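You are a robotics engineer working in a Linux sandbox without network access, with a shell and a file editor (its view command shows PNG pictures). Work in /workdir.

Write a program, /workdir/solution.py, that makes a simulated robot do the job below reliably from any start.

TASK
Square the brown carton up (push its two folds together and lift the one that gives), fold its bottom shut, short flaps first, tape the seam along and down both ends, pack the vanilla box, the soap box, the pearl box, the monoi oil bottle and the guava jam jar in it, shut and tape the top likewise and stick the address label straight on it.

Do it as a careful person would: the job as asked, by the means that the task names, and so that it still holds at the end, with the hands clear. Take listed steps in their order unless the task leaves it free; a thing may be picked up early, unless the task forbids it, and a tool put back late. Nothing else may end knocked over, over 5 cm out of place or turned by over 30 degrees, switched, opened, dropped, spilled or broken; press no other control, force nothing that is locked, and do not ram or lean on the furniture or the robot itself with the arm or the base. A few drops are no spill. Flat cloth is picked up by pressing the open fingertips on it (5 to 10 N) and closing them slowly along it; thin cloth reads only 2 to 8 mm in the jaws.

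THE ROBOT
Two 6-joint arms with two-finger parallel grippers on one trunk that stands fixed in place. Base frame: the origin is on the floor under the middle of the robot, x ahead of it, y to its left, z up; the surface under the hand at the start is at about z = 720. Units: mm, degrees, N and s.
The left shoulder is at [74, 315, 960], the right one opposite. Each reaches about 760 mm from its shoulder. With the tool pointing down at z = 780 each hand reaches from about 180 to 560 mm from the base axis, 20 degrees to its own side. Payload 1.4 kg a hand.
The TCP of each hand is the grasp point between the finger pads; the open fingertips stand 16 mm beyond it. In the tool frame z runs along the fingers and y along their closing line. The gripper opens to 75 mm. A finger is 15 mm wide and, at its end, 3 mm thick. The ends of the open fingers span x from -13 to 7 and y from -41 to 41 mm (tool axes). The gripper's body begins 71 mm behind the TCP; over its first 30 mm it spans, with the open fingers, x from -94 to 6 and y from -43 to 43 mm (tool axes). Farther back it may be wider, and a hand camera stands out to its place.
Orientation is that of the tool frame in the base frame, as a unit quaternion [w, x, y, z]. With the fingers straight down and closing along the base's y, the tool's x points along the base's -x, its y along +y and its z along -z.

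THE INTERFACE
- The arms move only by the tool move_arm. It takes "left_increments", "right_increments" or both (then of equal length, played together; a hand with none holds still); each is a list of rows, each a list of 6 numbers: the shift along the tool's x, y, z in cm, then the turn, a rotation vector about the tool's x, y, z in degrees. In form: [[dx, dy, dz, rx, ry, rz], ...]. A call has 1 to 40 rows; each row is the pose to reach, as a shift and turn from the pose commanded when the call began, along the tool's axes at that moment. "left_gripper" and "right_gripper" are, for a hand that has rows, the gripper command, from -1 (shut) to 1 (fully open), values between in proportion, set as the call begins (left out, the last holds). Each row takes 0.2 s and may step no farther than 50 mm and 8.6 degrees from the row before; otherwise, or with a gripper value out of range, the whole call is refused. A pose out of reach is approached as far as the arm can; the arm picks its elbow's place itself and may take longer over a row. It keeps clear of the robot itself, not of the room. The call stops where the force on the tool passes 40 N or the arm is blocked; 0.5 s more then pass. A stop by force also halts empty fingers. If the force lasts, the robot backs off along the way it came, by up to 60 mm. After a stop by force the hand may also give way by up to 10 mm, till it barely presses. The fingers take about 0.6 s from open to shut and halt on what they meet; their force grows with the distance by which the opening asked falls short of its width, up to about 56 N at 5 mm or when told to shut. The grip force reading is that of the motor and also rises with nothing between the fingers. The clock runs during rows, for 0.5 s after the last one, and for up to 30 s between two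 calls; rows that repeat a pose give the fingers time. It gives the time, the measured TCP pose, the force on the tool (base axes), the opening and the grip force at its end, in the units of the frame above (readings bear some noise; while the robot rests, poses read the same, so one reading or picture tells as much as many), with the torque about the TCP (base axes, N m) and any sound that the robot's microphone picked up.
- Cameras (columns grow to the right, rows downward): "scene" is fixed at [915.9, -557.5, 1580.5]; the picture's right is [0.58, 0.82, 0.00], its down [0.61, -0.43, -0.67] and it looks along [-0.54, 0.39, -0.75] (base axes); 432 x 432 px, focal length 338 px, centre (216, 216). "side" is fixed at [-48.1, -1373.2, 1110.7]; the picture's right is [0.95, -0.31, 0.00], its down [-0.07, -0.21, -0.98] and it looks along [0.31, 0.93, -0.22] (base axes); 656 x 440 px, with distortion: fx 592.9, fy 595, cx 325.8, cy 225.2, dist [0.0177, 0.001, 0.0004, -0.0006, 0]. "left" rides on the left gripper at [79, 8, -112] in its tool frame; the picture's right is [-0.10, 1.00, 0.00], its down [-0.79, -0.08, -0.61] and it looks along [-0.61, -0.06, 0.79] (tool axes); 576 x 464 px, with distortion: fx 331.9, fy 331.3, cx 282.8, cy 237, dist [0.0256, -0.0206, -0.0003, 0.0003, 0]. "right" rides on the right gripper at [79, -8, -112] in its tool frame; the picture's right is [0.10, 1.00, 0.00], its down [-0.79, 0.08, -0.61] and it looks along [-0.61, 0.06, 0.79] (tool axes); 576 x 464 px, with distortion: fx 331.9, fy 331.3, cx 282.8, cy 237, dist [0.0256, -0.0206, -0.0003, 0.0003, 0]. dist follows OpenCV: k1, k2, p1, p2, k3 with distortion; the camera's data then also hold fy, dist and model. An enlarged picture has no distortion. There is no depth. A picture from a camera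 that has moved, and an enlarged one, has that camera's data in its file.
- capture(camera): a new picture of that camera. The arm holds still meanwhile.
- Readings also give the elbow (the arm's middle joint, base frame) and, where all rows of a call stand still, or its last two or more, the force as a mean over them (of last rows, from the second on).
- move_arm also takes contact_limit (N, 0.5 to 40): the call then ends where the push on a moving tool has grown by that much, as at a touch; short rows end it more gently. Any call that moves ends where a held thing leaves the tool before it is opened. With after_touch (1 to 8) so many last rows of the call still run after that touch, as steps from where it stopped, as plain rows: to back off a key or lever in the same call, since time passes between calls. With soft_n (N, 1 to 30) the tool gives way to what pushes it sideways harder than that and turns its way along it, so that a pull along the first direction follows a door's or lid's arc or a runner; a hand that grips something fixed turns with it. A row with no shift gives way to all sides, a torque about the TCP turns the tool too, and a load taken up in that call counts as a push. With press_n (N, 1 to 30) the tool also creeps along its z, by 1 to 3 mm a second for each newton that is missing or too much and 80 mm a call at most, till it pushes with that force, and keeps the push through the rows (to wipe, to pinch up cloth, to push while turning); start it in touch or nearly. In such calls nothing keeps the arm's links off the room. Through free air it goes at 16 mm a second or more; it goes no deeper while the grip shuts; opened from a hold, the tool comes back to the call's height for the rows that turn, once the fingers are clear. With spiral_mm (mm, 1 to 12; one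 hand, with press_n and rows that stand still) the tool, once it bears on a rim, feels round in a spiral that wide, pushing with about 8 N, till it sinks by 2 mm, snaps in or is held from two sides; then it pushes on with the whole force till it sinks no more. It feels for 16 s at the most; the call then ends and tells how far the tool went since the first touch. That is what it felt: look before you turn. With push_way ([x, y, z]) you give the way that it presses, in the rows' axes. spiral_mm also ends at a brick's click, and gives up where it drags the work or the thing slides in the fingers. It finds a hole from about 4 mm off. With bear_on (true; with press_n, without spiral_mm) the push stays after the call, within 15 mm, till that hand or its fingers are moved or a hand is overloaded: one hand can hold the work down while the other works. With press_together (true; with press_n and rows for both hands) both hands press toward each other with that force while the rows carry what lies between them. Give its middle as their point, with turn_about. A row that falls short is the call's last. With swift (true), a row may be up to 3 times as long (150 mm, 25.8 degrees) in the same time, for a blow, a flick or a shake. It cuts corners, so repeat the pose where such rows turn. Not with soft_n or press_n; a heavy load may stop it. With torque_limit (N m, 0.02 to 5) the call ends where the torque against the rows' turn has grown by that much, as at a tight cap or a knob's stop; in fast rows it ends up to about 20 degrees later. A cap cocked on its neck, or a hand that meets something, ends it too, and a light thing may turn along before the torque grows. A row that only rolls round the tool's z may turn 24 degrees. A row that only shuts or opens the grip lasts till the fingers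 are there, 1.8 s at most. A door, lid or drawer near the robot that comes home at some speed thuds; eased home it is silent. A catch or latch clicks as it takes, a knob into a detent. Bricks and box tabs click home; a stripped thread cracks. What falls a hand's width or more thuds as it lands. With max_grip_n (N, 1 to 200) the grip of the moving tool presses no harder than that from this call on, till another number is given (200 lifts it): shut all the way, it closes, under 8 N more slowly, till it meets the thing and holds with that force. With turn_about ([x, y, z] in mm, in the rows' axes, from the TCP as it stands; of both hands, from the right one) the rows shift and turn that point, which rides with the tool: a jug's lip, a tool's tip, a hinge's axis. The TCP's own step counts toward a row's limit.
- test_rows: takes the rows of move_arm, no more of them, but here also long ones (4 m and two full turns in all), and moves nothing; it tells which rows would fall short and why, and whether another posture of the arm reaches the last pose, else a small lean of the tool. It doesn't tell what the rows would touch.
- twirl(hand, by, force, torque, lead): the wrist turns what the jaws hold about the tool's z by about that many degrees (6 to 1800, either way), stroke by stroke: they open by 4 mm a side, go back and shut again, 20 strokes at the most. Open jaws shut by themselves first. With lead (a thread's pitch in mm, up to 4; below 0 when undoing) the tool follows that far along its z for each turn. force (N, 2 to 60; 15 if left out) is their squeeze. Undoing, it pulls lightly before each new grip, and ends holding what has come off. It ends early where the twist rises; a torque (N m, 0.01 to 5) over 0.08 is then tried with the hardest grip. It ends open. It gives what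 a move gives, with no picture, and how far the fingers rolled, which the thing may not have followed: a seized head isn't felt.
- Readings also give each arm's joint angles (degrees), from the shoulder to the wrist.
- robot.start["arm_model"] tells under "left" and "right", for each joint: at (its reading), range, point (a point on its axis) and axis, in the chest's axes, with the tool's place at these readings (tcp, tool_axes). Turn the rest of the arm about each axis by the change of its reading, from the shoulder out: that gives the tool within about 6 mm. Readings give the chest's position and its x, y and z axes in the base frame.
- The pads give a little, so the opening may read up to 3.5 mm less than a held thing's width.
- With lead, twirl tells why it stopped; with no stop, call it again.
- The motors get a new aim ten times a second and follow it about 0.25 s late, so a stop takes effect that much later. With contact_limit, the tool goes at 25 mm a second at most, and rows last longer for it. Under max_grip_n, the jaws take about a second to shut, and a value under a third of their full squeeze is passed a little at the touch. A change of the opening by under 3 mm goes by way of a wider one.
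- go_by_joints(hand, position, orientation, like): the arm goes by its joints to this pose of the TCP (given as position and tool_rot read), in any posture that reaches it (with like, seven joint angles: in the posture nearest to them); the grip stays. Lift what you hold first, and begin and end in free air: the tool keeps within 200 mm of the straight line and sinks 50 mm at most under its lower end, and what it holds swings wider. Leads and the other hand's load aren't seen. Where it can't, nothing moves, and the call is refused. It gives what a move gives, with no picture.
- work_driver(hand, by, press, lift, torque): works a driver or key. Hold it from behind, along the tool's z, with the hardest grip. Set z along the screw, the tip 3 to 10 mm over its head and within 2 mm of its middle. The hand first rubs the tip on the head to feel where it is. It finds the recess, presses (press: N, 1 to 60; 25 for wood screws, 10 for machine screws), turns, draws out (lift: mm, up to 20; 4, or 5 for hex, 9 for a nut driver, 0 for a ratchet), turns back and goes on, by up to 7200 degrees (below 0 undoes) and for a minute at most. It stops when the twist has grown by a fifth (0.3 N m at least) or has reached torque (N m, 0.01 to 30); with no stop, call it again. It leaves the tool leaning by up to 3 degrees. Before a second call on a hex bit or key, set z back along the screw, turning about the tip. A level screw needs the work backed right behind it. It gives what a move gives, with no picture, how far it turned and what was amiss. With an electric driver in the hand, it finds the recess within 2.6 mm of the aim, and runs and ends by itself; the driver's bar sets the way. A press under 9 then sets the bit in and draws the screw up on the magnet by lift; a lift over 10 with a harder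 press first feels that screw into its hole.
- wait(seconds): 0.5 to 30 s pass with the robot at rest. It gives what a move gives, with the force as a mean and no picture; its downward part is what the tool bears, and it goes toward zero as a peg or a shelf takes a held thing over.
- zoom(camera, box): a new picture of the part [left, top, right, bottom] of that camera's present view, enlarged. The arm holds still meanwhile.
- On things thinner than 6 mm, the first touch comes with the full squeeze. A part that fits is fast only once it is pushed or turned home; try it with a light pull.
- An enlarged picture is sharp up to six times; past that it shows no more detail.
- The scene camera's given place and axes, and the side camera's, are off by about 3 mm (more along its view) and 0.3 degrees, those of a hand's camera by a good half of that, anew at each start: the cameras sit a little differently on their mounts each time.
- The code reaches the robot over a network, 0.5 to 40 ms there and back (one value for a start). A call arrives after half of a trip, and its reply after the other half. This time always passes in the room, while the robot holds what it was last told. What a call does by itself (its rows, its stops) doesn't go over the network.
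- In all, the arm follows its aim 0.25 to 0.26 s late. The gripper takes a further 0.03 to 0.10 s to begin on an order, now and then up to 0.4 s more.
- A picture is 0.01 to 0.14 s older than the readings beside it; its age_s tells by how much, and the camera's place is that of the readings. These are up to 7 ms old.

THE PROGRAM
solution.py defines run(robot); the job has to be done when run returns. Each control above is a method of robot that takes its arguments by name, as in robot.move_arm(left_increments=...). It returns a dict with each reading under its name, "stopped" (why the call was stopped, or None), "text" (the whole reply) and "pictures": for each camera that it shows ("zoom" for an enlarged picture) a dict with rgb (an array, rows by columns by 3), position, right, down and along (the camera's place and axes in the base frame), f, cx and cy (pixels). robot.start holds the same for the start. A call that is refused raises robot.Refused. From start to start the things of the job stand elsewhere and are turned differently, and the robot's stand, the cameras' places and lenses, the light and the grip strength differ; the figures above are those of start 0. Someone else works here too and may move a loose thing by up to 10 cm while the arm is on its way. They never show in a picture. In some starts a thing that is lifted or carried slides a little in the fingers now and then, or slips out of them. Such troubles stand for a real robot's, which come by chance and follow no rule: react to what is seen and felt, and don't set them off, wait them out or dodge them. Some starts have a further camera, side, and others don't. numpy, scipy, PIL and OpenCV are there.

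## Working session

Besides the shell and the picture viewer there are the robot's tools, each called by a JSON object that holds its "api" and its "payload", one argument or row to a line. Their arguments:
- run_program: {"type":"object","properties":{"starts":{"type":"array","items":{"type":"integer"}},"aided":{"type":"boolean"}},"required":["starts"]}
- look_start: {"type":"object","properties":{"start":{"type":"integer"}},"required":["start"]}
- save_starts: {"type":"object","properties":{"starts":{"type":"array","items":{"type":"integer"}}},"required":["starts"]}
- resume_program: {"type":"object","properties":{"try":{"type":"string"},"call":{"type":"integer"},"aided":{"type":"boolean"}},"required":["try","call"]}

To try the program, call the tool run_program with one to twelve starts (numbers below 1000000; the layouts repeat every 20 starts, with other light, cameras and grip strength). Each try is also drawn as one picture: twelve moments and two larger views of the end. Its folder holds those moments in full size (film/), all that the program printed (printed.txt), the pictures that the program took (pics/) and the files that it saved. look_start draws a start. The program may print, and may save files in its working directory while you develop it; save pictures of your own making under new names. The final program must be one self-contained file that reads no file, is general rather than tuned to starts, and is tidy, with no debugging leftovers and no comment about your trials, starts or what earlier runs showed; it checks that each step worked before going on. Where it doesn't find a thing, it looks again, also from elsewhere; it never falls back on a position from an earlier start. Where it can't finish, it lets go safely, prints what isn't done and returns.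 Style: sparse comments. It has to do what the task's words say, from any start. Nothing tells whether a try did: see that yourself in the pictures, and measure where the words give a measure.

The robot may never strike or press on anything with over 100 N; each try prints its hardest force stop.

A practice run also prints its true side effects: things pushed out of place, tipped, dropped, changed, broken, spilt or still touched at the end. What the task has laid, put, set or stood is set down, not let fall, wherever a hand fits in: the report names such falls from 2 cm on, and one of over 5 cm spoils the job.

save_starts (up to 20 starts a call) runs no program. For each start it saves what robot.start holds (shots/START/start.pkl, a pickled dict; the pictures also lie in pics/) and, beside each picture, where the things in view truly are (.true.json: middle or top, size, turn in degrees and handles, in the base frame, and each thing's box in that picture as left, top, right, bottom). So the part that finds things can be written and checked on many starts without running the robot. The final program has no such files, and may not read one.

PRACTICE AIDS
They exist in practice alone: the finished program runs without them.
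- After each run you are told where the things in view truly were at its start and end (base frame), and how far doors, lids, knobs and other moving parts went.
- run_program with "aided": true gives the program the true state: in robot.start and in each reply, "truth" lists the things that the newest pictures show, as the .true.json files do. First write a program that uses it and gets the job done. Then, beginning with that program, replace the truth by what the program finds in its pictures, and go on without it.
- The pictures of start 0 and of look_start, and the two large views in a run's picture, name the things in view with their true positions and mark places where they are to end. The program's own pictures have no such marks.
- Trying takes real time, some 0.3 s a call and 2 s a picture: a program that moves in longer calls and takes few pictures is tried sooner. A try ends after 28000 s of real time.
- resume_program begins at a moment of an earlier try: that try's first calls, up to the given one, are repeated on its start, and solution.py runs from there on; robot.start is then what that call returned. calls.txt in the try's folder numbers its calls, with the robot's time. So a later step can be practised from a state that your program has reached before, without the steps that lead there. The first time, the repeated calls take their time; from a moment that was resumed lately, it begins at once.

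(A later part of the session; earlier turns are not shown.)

```bash
cd /workdir; ls; wc -l src/*.py
```

```text
__pycache__
b.sh
l.sh
old
pics
runs
shots
solution.py
src
start0
tools
view
    68 src/body.py
     1 src/cal_dev.py
   148 src/carton.py
   182 src/core.py
    92 src/dev.py
     3 src/exp.py
   108 src/eyes.py
   390 src/fold.py
     3 src/job.py
   318 src/motion.py
   235 src/pack.py
   211 src/see.py
   271 src/tape.py
   154 src/things.py
   203 src/work.py
  2387 total
```

```bash
cd /workdir; cat src/core.py src/body.py src/motion.py
```

```text
"""Squares, folds, tapes, packs, closes and labels a carton with two soft arms."""
import itertools
import re

import cv2
import numpy as np
from scipy.ndimage import gaussian_filter1d, map_coordinates
from scipy.spatial.transform import Rotation

X, Y, Z = np.eye(3)
TABLE = 720.0
SIGN = {"left": 1.0, "right": -1.0}
OTHER = {"left": "right", "right": "left"}


class Trouble(Exception):
    pass


class Slipped(Trouble):
    pass


# Geometry. A pose is (point, axes); most functions also take stacks of them.

def vec(*a):
    return np.array(a, float)


def unit(v):
    return v / (np.linalg.norm(v, axis=-1, keepdims=True) + 1e-12)


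def wrap(degrees, period=360):
    return (degrees + period / 2) % period - period / 2


def heading(v):
    return np.degrees(np.arctan2(v[1], v[0]))


def spin(k, degrees):
    a = np.radians(degrees)
    i, j = (k + 1) % 3, (k + 2) % 3
    R = np.zeros(np.shape(a) + (3, 3))
    R[..., k, k] = 1
    R[..., i, i] = R[..., j, j] = np.cos(a)
    R[..., j, i] = np.sin(a)
    R[..., i, j] = -R[..., j, i]
    return R


def rx(degrees):
    return spin(0, degrees)


def ry(degrees):
    return spin(1, degrees)


def rz(degrees):
    return spin(2, degrees)


def rotvec(R):
    return np.degrees(Rotation.from_matrix(R).as_rotvec())


def from_rotvec(v):
    return Rotation.from_rotvec(np.radians(v)).as_matrix()


def down(yaw=0.0, pitch=0.0):
    """Fingers down, then pitched forward and turned about the vertical."""
    return rz(yaw) @ ry(180 - pitch)


def leaning(way, lean):
    """The turn that swings fingers which point down toward the heading way."""
    return rz(way) @ ry(-lean) @ rz(-way)


TIP = vec(-3, 0, 16)


def tip(p, R, at=TIP):
    """The pose that puts this point of the tool at p."""
    return p - R @ at, R


def touching(p, R, normal):
    """The pose in which the shut fingertips touch, at p, a face with this normal."""
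    return tip(p, R, TIP - vec(10, 3, 0) * np.tanh(6 * normal @ R))


def shifted(pose, by):
    return pose[0] + by, pose[1]


def backed(pose, by):
    return pose[0] - by * pose[1][:, 2], pose[1]


def relative(pose, other):
    """The other pose, in the axes of the first."""
    return pose[1].T @ (other[0] - pose[0]), pose[1].T @ other[1]


def carrying(hold, p, R, at=0 * X):
    """The pose of the tool that gives a held thing the axes R and puts its point at on p."""
    return tip(p, R @ hold[1].T, hold[0] + hold[1] @ at)


def between(a, b, u):
    return a[0] + (b[0] - a[0]) * u, from_rotvec(rotvec(b[1] @ a[1].T) * u) @ a[1]


def apart(a, b):
    return np.linalg.norm(a[0] - b[0]), np.linalg.norm(rotvec(b[1] @ a[1].T))


def stack(poses):
    return np.array([p for p, _ in poses]), np.array([R for _, R in poses])


def pose_of(reply, side):
    w, x, y, z = reply[side + "_tool_rot"]
    return np.array(reply[side + "_position"], float), Rotation.from_quat([x, y, z, w]).as_matrix()


# The arms

LIMITS = np.array([[-148, 173], [-88, 118], [2, 175], [-88, 88], [2, 178], [-118, 118]], float)
WRIST = vec(44, 0, 166.3)
MOUNT = np.array([[0, 0, 1], [0, 1, 0], [-1, 0, 0]], float)


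def base(side):
    return vec(60, 300 * SIGN[side], 960)


def joints(side, p, R):
    """Joint angles for a TCP pose, and how much farther the arm could stretch."""
    s = SIGN[side]
    w = p - R @ WRIST - base(side)
    yaw = np.degrees(np.arctan2(w[..., 1], w[..., 0]))
    Ra = rz(-yaw) @ R
    swing = np.degrees(np.arcsin(np.clip(Ra[..., 1, 2], -1, 1)))
    pitch = wrap(np.degrees(np.arctan2(-Ra[..., 2, 2], Ra[..., 0, 2])) - 90) + 90
    Rw = rz(-swing) @ ry(-pitch) @ Ra
    roll = np.degrees(np.arctan2(Rw[..., 2, 1], Rw[..., 1, 1]))
    r = np.hypot(w[..., 0], w[..., 1]) - 20 - 74 * np.cos(np.radians(pitch))
    h = w[..., 2] + 74 * np.sin(np.radians(pitch))
    a, b, d = 264.0, np.hypot(245, 60), np.hypot(r, h)
    spare = a + b - 1 - d
    d = np.clip(d, 20, a + b - 1e-6)
    shoulder = np.degrees(np.arctan2(r, h) - np.arccos(np.clip((a * a + d * d - b * b) / (2 * a * d), -1, 1)))
    elbow = 180 - np.degrees(np.arccos(np.clip((a * a + b * b - d * d) / (2 * a * b), -1, 1)) - np.arctan2(60, 245))
    q = np.stack([-s * yaw, shoulder, elbow, pitch - shoulder - elbow + 90, 90 + s * swing, -s * roll], -1)
    return q, spare


def forward(side, q):
    """TCP pose at these joint angles, and the points along the arm."""
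    s = SIGN[side]
    R = rz(-s * q[..., 0])
    points = [base(side) + R @ vec(20, 0, 0)]
    for angle, link in ((q[..., 1], vec(0, 0, 264)), (q[..., 2] - 90, vec(245, 0, 60)), (q[..., 3], vec(74, 0, 0))):
        R = R @ ry(angle)
        points.append(points[-1] + R @ link)
    R = R @ rz(s * (q[..., 4] - 90)) @ rx(-s * q[..., 5]) @ MOUNT
    return points[-1] + R @ WRIST, R, points


def jacobian(side, q):
    """Columns: shift (mm) and turn (degrees) of the TCP for one degree of each joint."""
    s = SIGN[side]
    p, R, pts = forward(side, q)
    bend = rz(-s * q[0]) @ Y
    axes = np.array([-s * Z, bend, bend, bend, s * np.cross(unit(pts[3] - pts[2]), bend), -s * R[:, 2]])
    origins = np.array([base(side), pts[0], pts[1], pts[2], pts[3], pts[3]])
    return np.hstack([np.cross(axes, p - origins) * np.pi / 180, axes]).T


# Shapes for keeping clear: balls (x, y, z, radius) for the robot, blocks (centre, axes, half size) for the rest

def beads(a, b, r, r2=None):
    r2 = r if r2 is None else r2
    n = int(np.linalg.norm(np.subtract(b, a)) / (0.55 * (r + r2))) + 2
    return np.linspace(np.r_[a, r], np.r_[b, r2], n)


PALM = np.vstack([beads((x, -29, -85), (x, 29, -85), 15) for x in (-80, -55, -30, -8)]
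                 + [beads((-44, 0, -115), (-44, 0, -170), 31), beads((10, 0, -92), (70, 0, -115), 9), [[85, 0, -122, 21]]])
FINGER = np.vstack([beads((3, 2, 12), (-3, 14, -58), 4, 13), beads((-10, 2, 12), (-50, 8, -35), 4, 9),
                    beads((-50, 8, -35), (-85, 14, -58), 9, 13), beads((-15, 6, -15), (-40, 14, -58), 7, 13)])


def hand_balls(width):
    finger = FINGER + [0, width / 2, 0, 0]
    return np.vstack([PALM, finger, finger * [1, -1, 1, 1]])


def placed(balls, p, R):
    centres = np.einsum("...ij,nj->...ni", R, balls[:, :3]) + p[..., None, :]
    return np.concatenate([centres, np.broadcast_to(balls[:, 3:], centres.shape[:-1] + (1,))], -1)


def link_balls(side, q):
    _, _, (shoulder, elbow, wrist, swivel) = forward(side, q)
    bend = rz(-SIGN[side] * q[..., 0]) @ Y
    knee = elbow + rz(-SIGN[side] * q[..., 0]) @ ry(q[..., 1] + q[..., 2] - 90) @ Z * 60
    motor = swivel + 62 * np.cross(unit(swivel - wrist), bend)
    rods = []
    for a, b, r, n in ((shoulder, elbow, 48, 6), (knee, wrist, 44, 7), (wrist, motor, 38, 4), (swivel, motor, 36, 2)):
        centres = a[..., None, :] + np.linspace(0, 1, n)[:, None] * (b - a)[..., None, :]
        rods.append(np.concatenate([centres, np.full(centres.shape[:-1] + (1,), r)], -1))
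    return np.concatenate(rods, -2)


def gap(a, b):
    """The least gap between two sets of balls, for each pose of a stack."""
    p, q = a[..., :3], b[..., :3]
    square = (p * p).sum(-1)[..., :, None] + (q * q).sum(-1)[..., None, :] - 2 * p @ np.swapaxes(q, -1, -2)
    return (np.sqrt(np.maximum(square, 0)) - a[..., :, None, 3] - b[..., None, :, 3]).min((-1, -2))


def block_gap(balls, blocks):
    """The least gap between balls and blocks, for each pose of a stack."""
    centre, R, half = (np.array(part) for part in zip(*blocks))
    points = balls[..., :3].reshape(-1, 3)
    x, y, z = (abs(points @ R[:, :, k].T - (centre * R[:, :, k]).sum(1)) - half[:, k] for k in range(3))
    d = np.sqrt(sum(np.maximum(v, 0) ** 2 for v in (x, y, z))) + np.minimum(np.maximum(np.maximum(x, y), z), 0)
    return (d.min(1).reshape(balls.shape[:-1]) - balls[..., 3]).min(-1)


CORNERS = np.array(list(itertools.product((-1, 1), repeat=3)), float)


def corners(block):
    centre, R, half = block
    return centre + (CORNERS * half) @ R.T


def block_balls(block, r):
    """Balls that fill a block."""
    centre, R, half = block
    r = min(r, half.min())
    grid = np.array(list(itertools.product(*(np.linspace(r - h, h - r, int(1.4 * (h - r) / r + 1.9)) for h in half))))
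    return np.column_stack([centre + grid @ R.T, np.full(len(grid), r * 1.15)])


# Moving

FRICTION = vec(0.18, 0.55, 0.58, 0.55, 0.55, 0.3)
STIFFNESS = vec(80, 80, 80, 10, 10, 10) * np.pi / 180
BACKLASH = 0.08
MOST_LEAD = 100
BODY = ((25, 0, 830), (131, 426, 34)), ((0, 0, 1200), (40, 40, 400)), ((60, 300, 920), (50, 50, 70)), ((60, -300, 920), (50, 50, 70))
NOTHING = np.zeros((0, 4))


def each(value, side):
    return value[side] if isinstance(value, dict) else value


def true_pose(side, q, lag, cal):
    """cal: six joint offsets, the shift and tilt of the arm's base, and the shift and turn of the camera on its mount."""
    p, R, _ = forward(side, q + cal[:6] - BACKLASH * lag)
    tilt = rx(cal[9]) @ ry(cal[10])
    return (p - base(side)) @ tilt.T + base(side) + cal[6:9], tilt @ R


class Arm:
    """One arm: its calibration, what it was last told and where it truly is."""

    def __init__(self, side, reply):
        self.side = side
        self.cal = np.zeros(17)
        self.lag = np.zeros(6)
        self.bias = np.zeros(6)
        self.load = self.push = self.hold = None
        self.held, self.gripped, self.unsure = NOTHING, 0.0, False
        self.read(reply)
        self.told = pose_of(reply, side)
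        self.aim = self.pose

    def read(self, reply):
        self.q = joints(self.side, *pose_of(reply, self.side))[0]
        self.angles = list(reply[self.side + "_joint angles"])
        self.width = reply[self.side + "_gripper_width"]
        self.force = np.array(reply[self.side + "_wrist_force"])

    @property
    def pose(self):
        return true_pose(self.side, self.q, self.lag, self.cal)

    @property
    def miss(self):
        return self.pose[0] - self.aim[0]

    def joints(self, p, R):
        tilt = rx(self.cal[9]) @ ry(self.cal[10])
        q, spare = joints(self.side, (p - base(self.side) - self.cal[6:9]) @ tilt + base(self.side), tilt.T @ R)
        return q - self.cal[:6], spare

    def motor(self, p, R):
        return self.joints(p, R)[0]

    def margin(self, p, R):
        """The least distance from a limit, in degrees; negative out of reach."""
        q, spare = self.joints(p, R)
        return np.minimum(spare / 2, np.minimum(q - LIMITS[:, 0], LIMITS[:, 1] - q).min(-1))

    def balls(self, pose=None, width=None, held=NOTHING):
        p, R = pose or self.pose
        hand = np.vstack([hand_balls(self.width if width is None else width), self.held, held])
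        return np.concatenate([link_balls(self.side, joints(self.side, p, R)[0]), placed(hand, p, R)], -2)

    def give(self, q, R, *loads):
        """How far the soft joints must be led to bear a load or to push; each is (force, point of the tool)."""
        J, lead = jacobian(self.side, q), np.zeros(6)
        for force, point in filter(None, loads):
            lead += (J[:3].T @ force * 180 / np.pi + J[3:].T @ np.cross(R @ point, force)) / 1000 / STIFFNESS
        return lead

    def lead(self, pose, *loads):
        """How far the command lies beyond the pose; the robot takes too long a lead for a blocked arm."""
        q = self.motor(*pose)
        return np.linalg.norm(jacobian(self.side, q)[:3] @ self.give(q, pose[1], *loads))

    def order(self, p, R):
        q = self.motor(p, R)
        self.lag = np.clip(self.lag + (q - self.motor(*self.aim)) / 0.2, -1, 1)
        self.aim = (p, R)
        give = self.give(q, R, self.load, self.push) * MOST_LEAD / max(self.lead(self.aim, self.load, self.push), MOST_LEAD)
        q = q + (FRICTION + BACKLASH) * self.lag + self.bias + give
        return forward(self.side, np.clip(q, LIMITS[:, 0] + 0.3, LIMITS[:, 1] - 0.3))[:2]


class Mover:
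    """Moves the arms to true poses and keeps them clear of what is known to stand about."""

    def __init__(self, robot):
        self.robot = robot
        self.arm = {side: Arm(side, robot.start) for side in SIGN}
        self.left, self.right = self.arm["left"], self.arm["right"]
        self.blocks = {"robot": [(vec(*centre), np.eye(3), vec(*half)) for centre, half in BODY]}
        self.heard = []
        self.dice = np.random.default_rng(0)

    def take(self, reply):
        for arm in self.arm.values():
            arm.read(reply)
        self.heard += re.findall(r"heard: *(.*)", reply["text"])
        return reply

    def wait(self, seconds):
        self.take(self.robot.wait(seconds=seconds))

    def send(self, orders, grip, options):
        """Plays commanded poses; False if the robot stopped short of their end."""
        poses = {side: [self.arm[side].told] + list(path) for side, path in orders.items()}
        fine = {side: [] for side in poses}
        for k in range(len(next(iter(orders.values())))):
            n = int(np.ceil(max(max(d / 48, a / 8.3, 1) for d, a in (apart(p[k], p[k + 1]) for p in poses.values()))))
            for side, p in poses.items():
                fine[side] += [between(p[k], p[k + 1], (i + 1) / n) for i in range(n)]
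        for first in range(0, len(next(iter(fine.values()))), 40):
            args = dict(options)
            for side, path in fine.items():
                arm = self.arm[side]
                p0, R0 = arm.told
                args[side + "_increments"] = [np.r_[R0.T @ (p - p0) / 10, rotvec(R0.T @ R)].tolist() for p, R in path[first:first + 40]]
                arm.told = path[first:first + 40][-1]
                if side in grip:
                    args[side + "_gripper"] = float(np.clip(grip[side] / 37.5 - 1, -1, 1))
            reply = self.take(self.robot.move_arm(**args))
            short = {side: float(mm) for side, mm in re.findall(r"(left|right) hand out of reach.*?short by ([\d.]+) mm", reply["text"])}
            lost = [side for side in SIGN if reply["stopped"] or short.get(side, 0) > 10]
            for side in short:
                self.arm[side].unsure = True
            for arm in (self.arm[side] for side in lost):
                arm.told = pose_of(reply, arm.side)
                if arm.side not in fine and arm.push:
                    self.send({arm.side: [arm.order(*arm.aim)]}, {}, {})
                elif "held thing left" not in (reply["stopped"] or ""):
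                    arm.aim, arm.bias = arm.pose, np.zeros(6)
            for arm in (self.arm[side] for side in fine):
                if len(arm.held) and arm.width < arm.gripped - 6:
                    arm.aim = arm.pose
                    raise Slipped("a thing has slipped out of the %s hand" % arm.side)
            if "held thing left" in (reply["stopped"] or ""):
                row = re.search(r"in row (\d+)", reply["text"])
                done = first + (int(row.group(1)) - 1 if row else 0)
                return self.send({side: path[min(done, len(path) - 1):] for side, path in fine.items()}, grip, options)
            if lost:
                return False
        return True

    def resume_track(self, arm):
        """After a row that fell short, only a move by the joints tells what the arm is commanded to."""
        pose = forward(arm.side, arm.q)[:2]
        x, y, z, w = Rotation.from_matrix(pose[1]).as_quat()
        try:
            self.take(self.robot.go_by_joints(hand=arm.side, position=pose[0].tolist(), orientation=[w, x, y, z], like=arm.angles))
            arm.told, arm.aim, arm.unsure = pose, arm.pose, False
        except self.robot.Refused:
            pass

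    def move(self, left=None, right=None, speed=150, turn=35, grip=None, hold=0, **options):
        """Takes the tools through their waypoints, in step with each other."""
        paths = {side: [self.arm[side].aim] + (path if isinstance(path, list) else [path])
                 for side, path in (("left", left), ("right", right)) if path is not None}
        longest = max(map(len, paths.values()))
        paths = {side: path + path[-1:] * (longest - len(path)) for side, path in paths.items()}
        times = np.cumsum([0] + [max(max(d / speed, a / turn, 1e-4) for d, a in (apart(p[k], p[k + 1]) for p in paths.values()))
                                 for k in range(longest - 1)])
        orders = {side: [] for side in paths}
        for t in np.linspace(0, times[-1], int(np.ceil(times[-1] / 0.2)) + 1)[1:]:
            k = min(np.searchsorted(times, t - 1e-9), longest - 1) - 1
            for side, path in paths.items():
                orders[side].append(self.arm[side].order(*between(path[k], path[k + 1], (t - times[k]) / (times[k + 1] - times[k]))))
        return self.send({side: rows + rows[-1:] * hold for side, rows in orders.items()}, grip or {}, options)

    def go(self, side, path, width=None, **options):
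        return self.move(**{side: path}, grip=None if width is None else {side: width}, **options)

    def grip(self, side, width, force=200):
        self.send({side: [self.arm[side].told] * 4}, {side: width}, {"max_grip_n": force})
        self.arm[side].gripped = self.arm[side].width
        return self.arm[side].width

    def settle(self, *sides, tol=1.5):
        """Takes out what is left between the aim and the pose reached; for free air only."""
        for _ in range(2):
            todo = {}
            for side in sides:
                arm = self.arm[side]
                d, a = apart(arm.pose, arm.aim)
                if d > tol or a > tol / 2:
                    miss = arm.motor(*arm.aim) + BACKLASH * arm.lag - arm.q
                    arm.bias = np.clip(arm.bias + miss, -6, 6)
                    arm.lag = np.where(abs(miss) > 0.1, np.sign(miss), arm.lag)
                    todo[side] = arm.aim
            if todo:
                self.move(**todo)

    def relax(self, *sides):
        for side in sides or SIGN:
            self.arm[side].push = None

    def clearance(self, balls, skip=(), also=()):
        """For each pose, an arm's gap to the table, to the things about and to its own upper part."""
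        own, balls = gap(balls[..., 1:6:2, :], balls[..., 19:, :]), balls[..., 6:, :]
        body = balls[..., :13 + len(PALM), :] if "table" in skip else balls
        return np.min([own, (body[..., 2] - body[..., 3]).min(-1) - TABLE, self.distance(balls, skip, also)], 0)

    def distance(self, balls, skip=(), also=()):
        return block_gap(balls, [block for name, blocks in self.blocks.items() if name not in skip for block in blocks] + list(also))

    def room(self, paths, width=0, skip=("carton", "table"), alone=False, also=(), held=NOTHING):
        """How well the poses suit, in mm: the least of reach, clearance and the gap between the arms."""
        poses = {side: stack(path) for side, path in paths.items()}
        least = min(2.5 * self.arm[side].margin(*pose).min() for side, pose in poses.items())
        if least < -10:
            return least - 30
        balls = {side: self.arm[side].balls(pose, each(width, side), held if side == list(paths)[-1] else NOTHING) for side, pose in poses.items()}
        for some in balls.values():
            least = min(least, self.clearance(some, skip, also).min())
        if not alone:
            pair = [balls[side] if side in balls else self.arm[side].balls() for side in SIGN]
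            least = min(least, gap(*pair).min() - 30)
        return least

    def room_to_push(self, side, pose, push):
        """The robot refuses a command that comes near its body, and the command for a push lies well beyond the pose."""
        arm = self.arm[side]
        q = arm.motor(*pose)
        commands = forward(side, q + np.linspace(0, 1, 5)[:, None] * arm.give(q, pose[1], push))[:2]
        return min(block_gap(arm.balls(commands, 0)[:, 6:], self.blocks["robot"]).min() - 3, (MOST_LEAD + 20 - arm.lead(pose, push)) / 2)

    def choose(self, score, *ranges, enough=12, cost=None):
        """The best of all combinations, and its room: room counts up to enough, less the cost.

        A score may yield several rooms, the quick ones first; the least counts. Options early in their ranges cost less.
        """
        cost = cost or (lambda *option: 0.4 * sum(list(values).index(value) for values, value in zip(ranges, option)))
        best, chosen = -np.inf, None
        for option in sorted(itertools.product(*ranges), key=lambda option: cost(*option)):
            price, room = cost(*option), np.inf
            if enough - price <= best:
                break
            rooms = score(*option)
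            for part in [rooms] if np.isscalar(rooms) else rooms:
                room = min(room, part)
                if room - price <= best:
                    break
            else:
                best, chosen = min(room, enough) - price, (option, room)
        return chosen

    def way(self, side, goal, width, skip):
        """Poses of a free way to the goal, straight in the joints between up to two turning points."""
        arm, other = self.arm[side], self.arm[OTHER[side]].balls()
        a, b = joints(side, *arm.aim)[0], joints(side, *goal)[0]

        def sample(vias, n=7):
            nodes = np.vstack([a, vias, b])
            return np.vstack([np.linspace(nodes[k], nodes[k + 1], n + 1)[1:] for k in range(3)])

        def cost(vias):
            q = np.vstack([a, sample(vias)])
            p, R, _ = forward(side, q)
            balls = arm.balls((p, R), width)
            free = np.minimum(self.clearance(balls, skip), gap(balls[:, ::2], other[::2]) - 35)
            steps = np.linalg.norm(np.diff(p, axis=0), axis=1) + 1.5 * np.linalg.norm(np.diff(q, axis=0), axis=1)
            run = np.r_[0, np.cumsum(steps)]
            need = np.minimum(32, np.minimum(free[0] + 0.15 * run, free[-1] + 0.15 * (run[-1] - run)))
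            short = np.maximum(need - free, 0).max() + np.maximum(3 - arm.margin(p, R)[1:-1], 0).max()
            return 40 * short + run[-1] + 3 * max(steps.max() - 90, 0), short

        def raised(pose, up):
            lean = leaning(heading(pose[0] - base(side)), up / 8)
            return joints(side, pose[0] + up * Z, lean @ pose[1])[0]

        best = np.array([a + (b - a) / 3, b + (a - b) / 3])
        value, short = cost(best)
        if short > 1:
            tries = [np.array([raised(arm.aim, u), raised(goal, v)]) for u in (10, 70, 140, 220) for v in (10, 70, 140, 220)]
            for k in range(240):
                if k >= len(tries) and short < 1 and k > 40:
                    break
                vias = tries[k] if k < len(tries) else best + self.dice.normal(size=(2, 6)) * self.dice.choice([4, 10, 22])
                vias = np.clip(vias, LIMITS[:, 0] + 6, LIMITS[:, 1] - 12)
                found = cost(vias)
                if found[0] < value:
                    best, (value, short) = vias, found
        return list(zip(*forward(side, sample(best))[:2]))[:-1] + [goal]

    def travel(self, side, goal, width=None, skip=(), speed=230, turn=45):
        arm = self.arm[side]
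        arm.push, arm.bias = None, np.zeros(6)
        for _ in range(3):
            if arm.unsure:
                self.resume_track(arm)
            path = self.way(side, goal, max(arm.width, width or 0), skip)
            if self.go(side, path, width, speed=speed, turn=turn):
                return
            self.go(side, shifted(arm.aim, vec(-15, 25 * SIGN[side], 25)))
        raise Trouble("the %s arm found no free way" % side)

    def arrive(self, goals, width=None):
        """Brings one hand or both to their goals, with the other arm out of the way."""
        def clear(side):
            return gap(self.arm[side].balls(goals[side], each(width, side)), self.arm[OTHER[side]].balls())

        order = sorted(goals, key=clear, reverse=True)
        if clear(order[0]) < 90 and not self.arm[OTHER[order[0]]].push:
            self.home(OTHER[order[0]])
        for side in order:
            self.travel(side, goals[side], each(width, side))

    def home(self, *sides):
        for side in sorted(sides or SIGN, key=lambda s: -self.arm[s].aim[0][1] * SIGN[s]):
            goal = vec(235, 480 * SIGN[side], 1010), down(-25 * SIGN[side], 10)
            if apart(self.arm[side].aim, goal)[0] > 20:
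                self.travel(side, goal)
```

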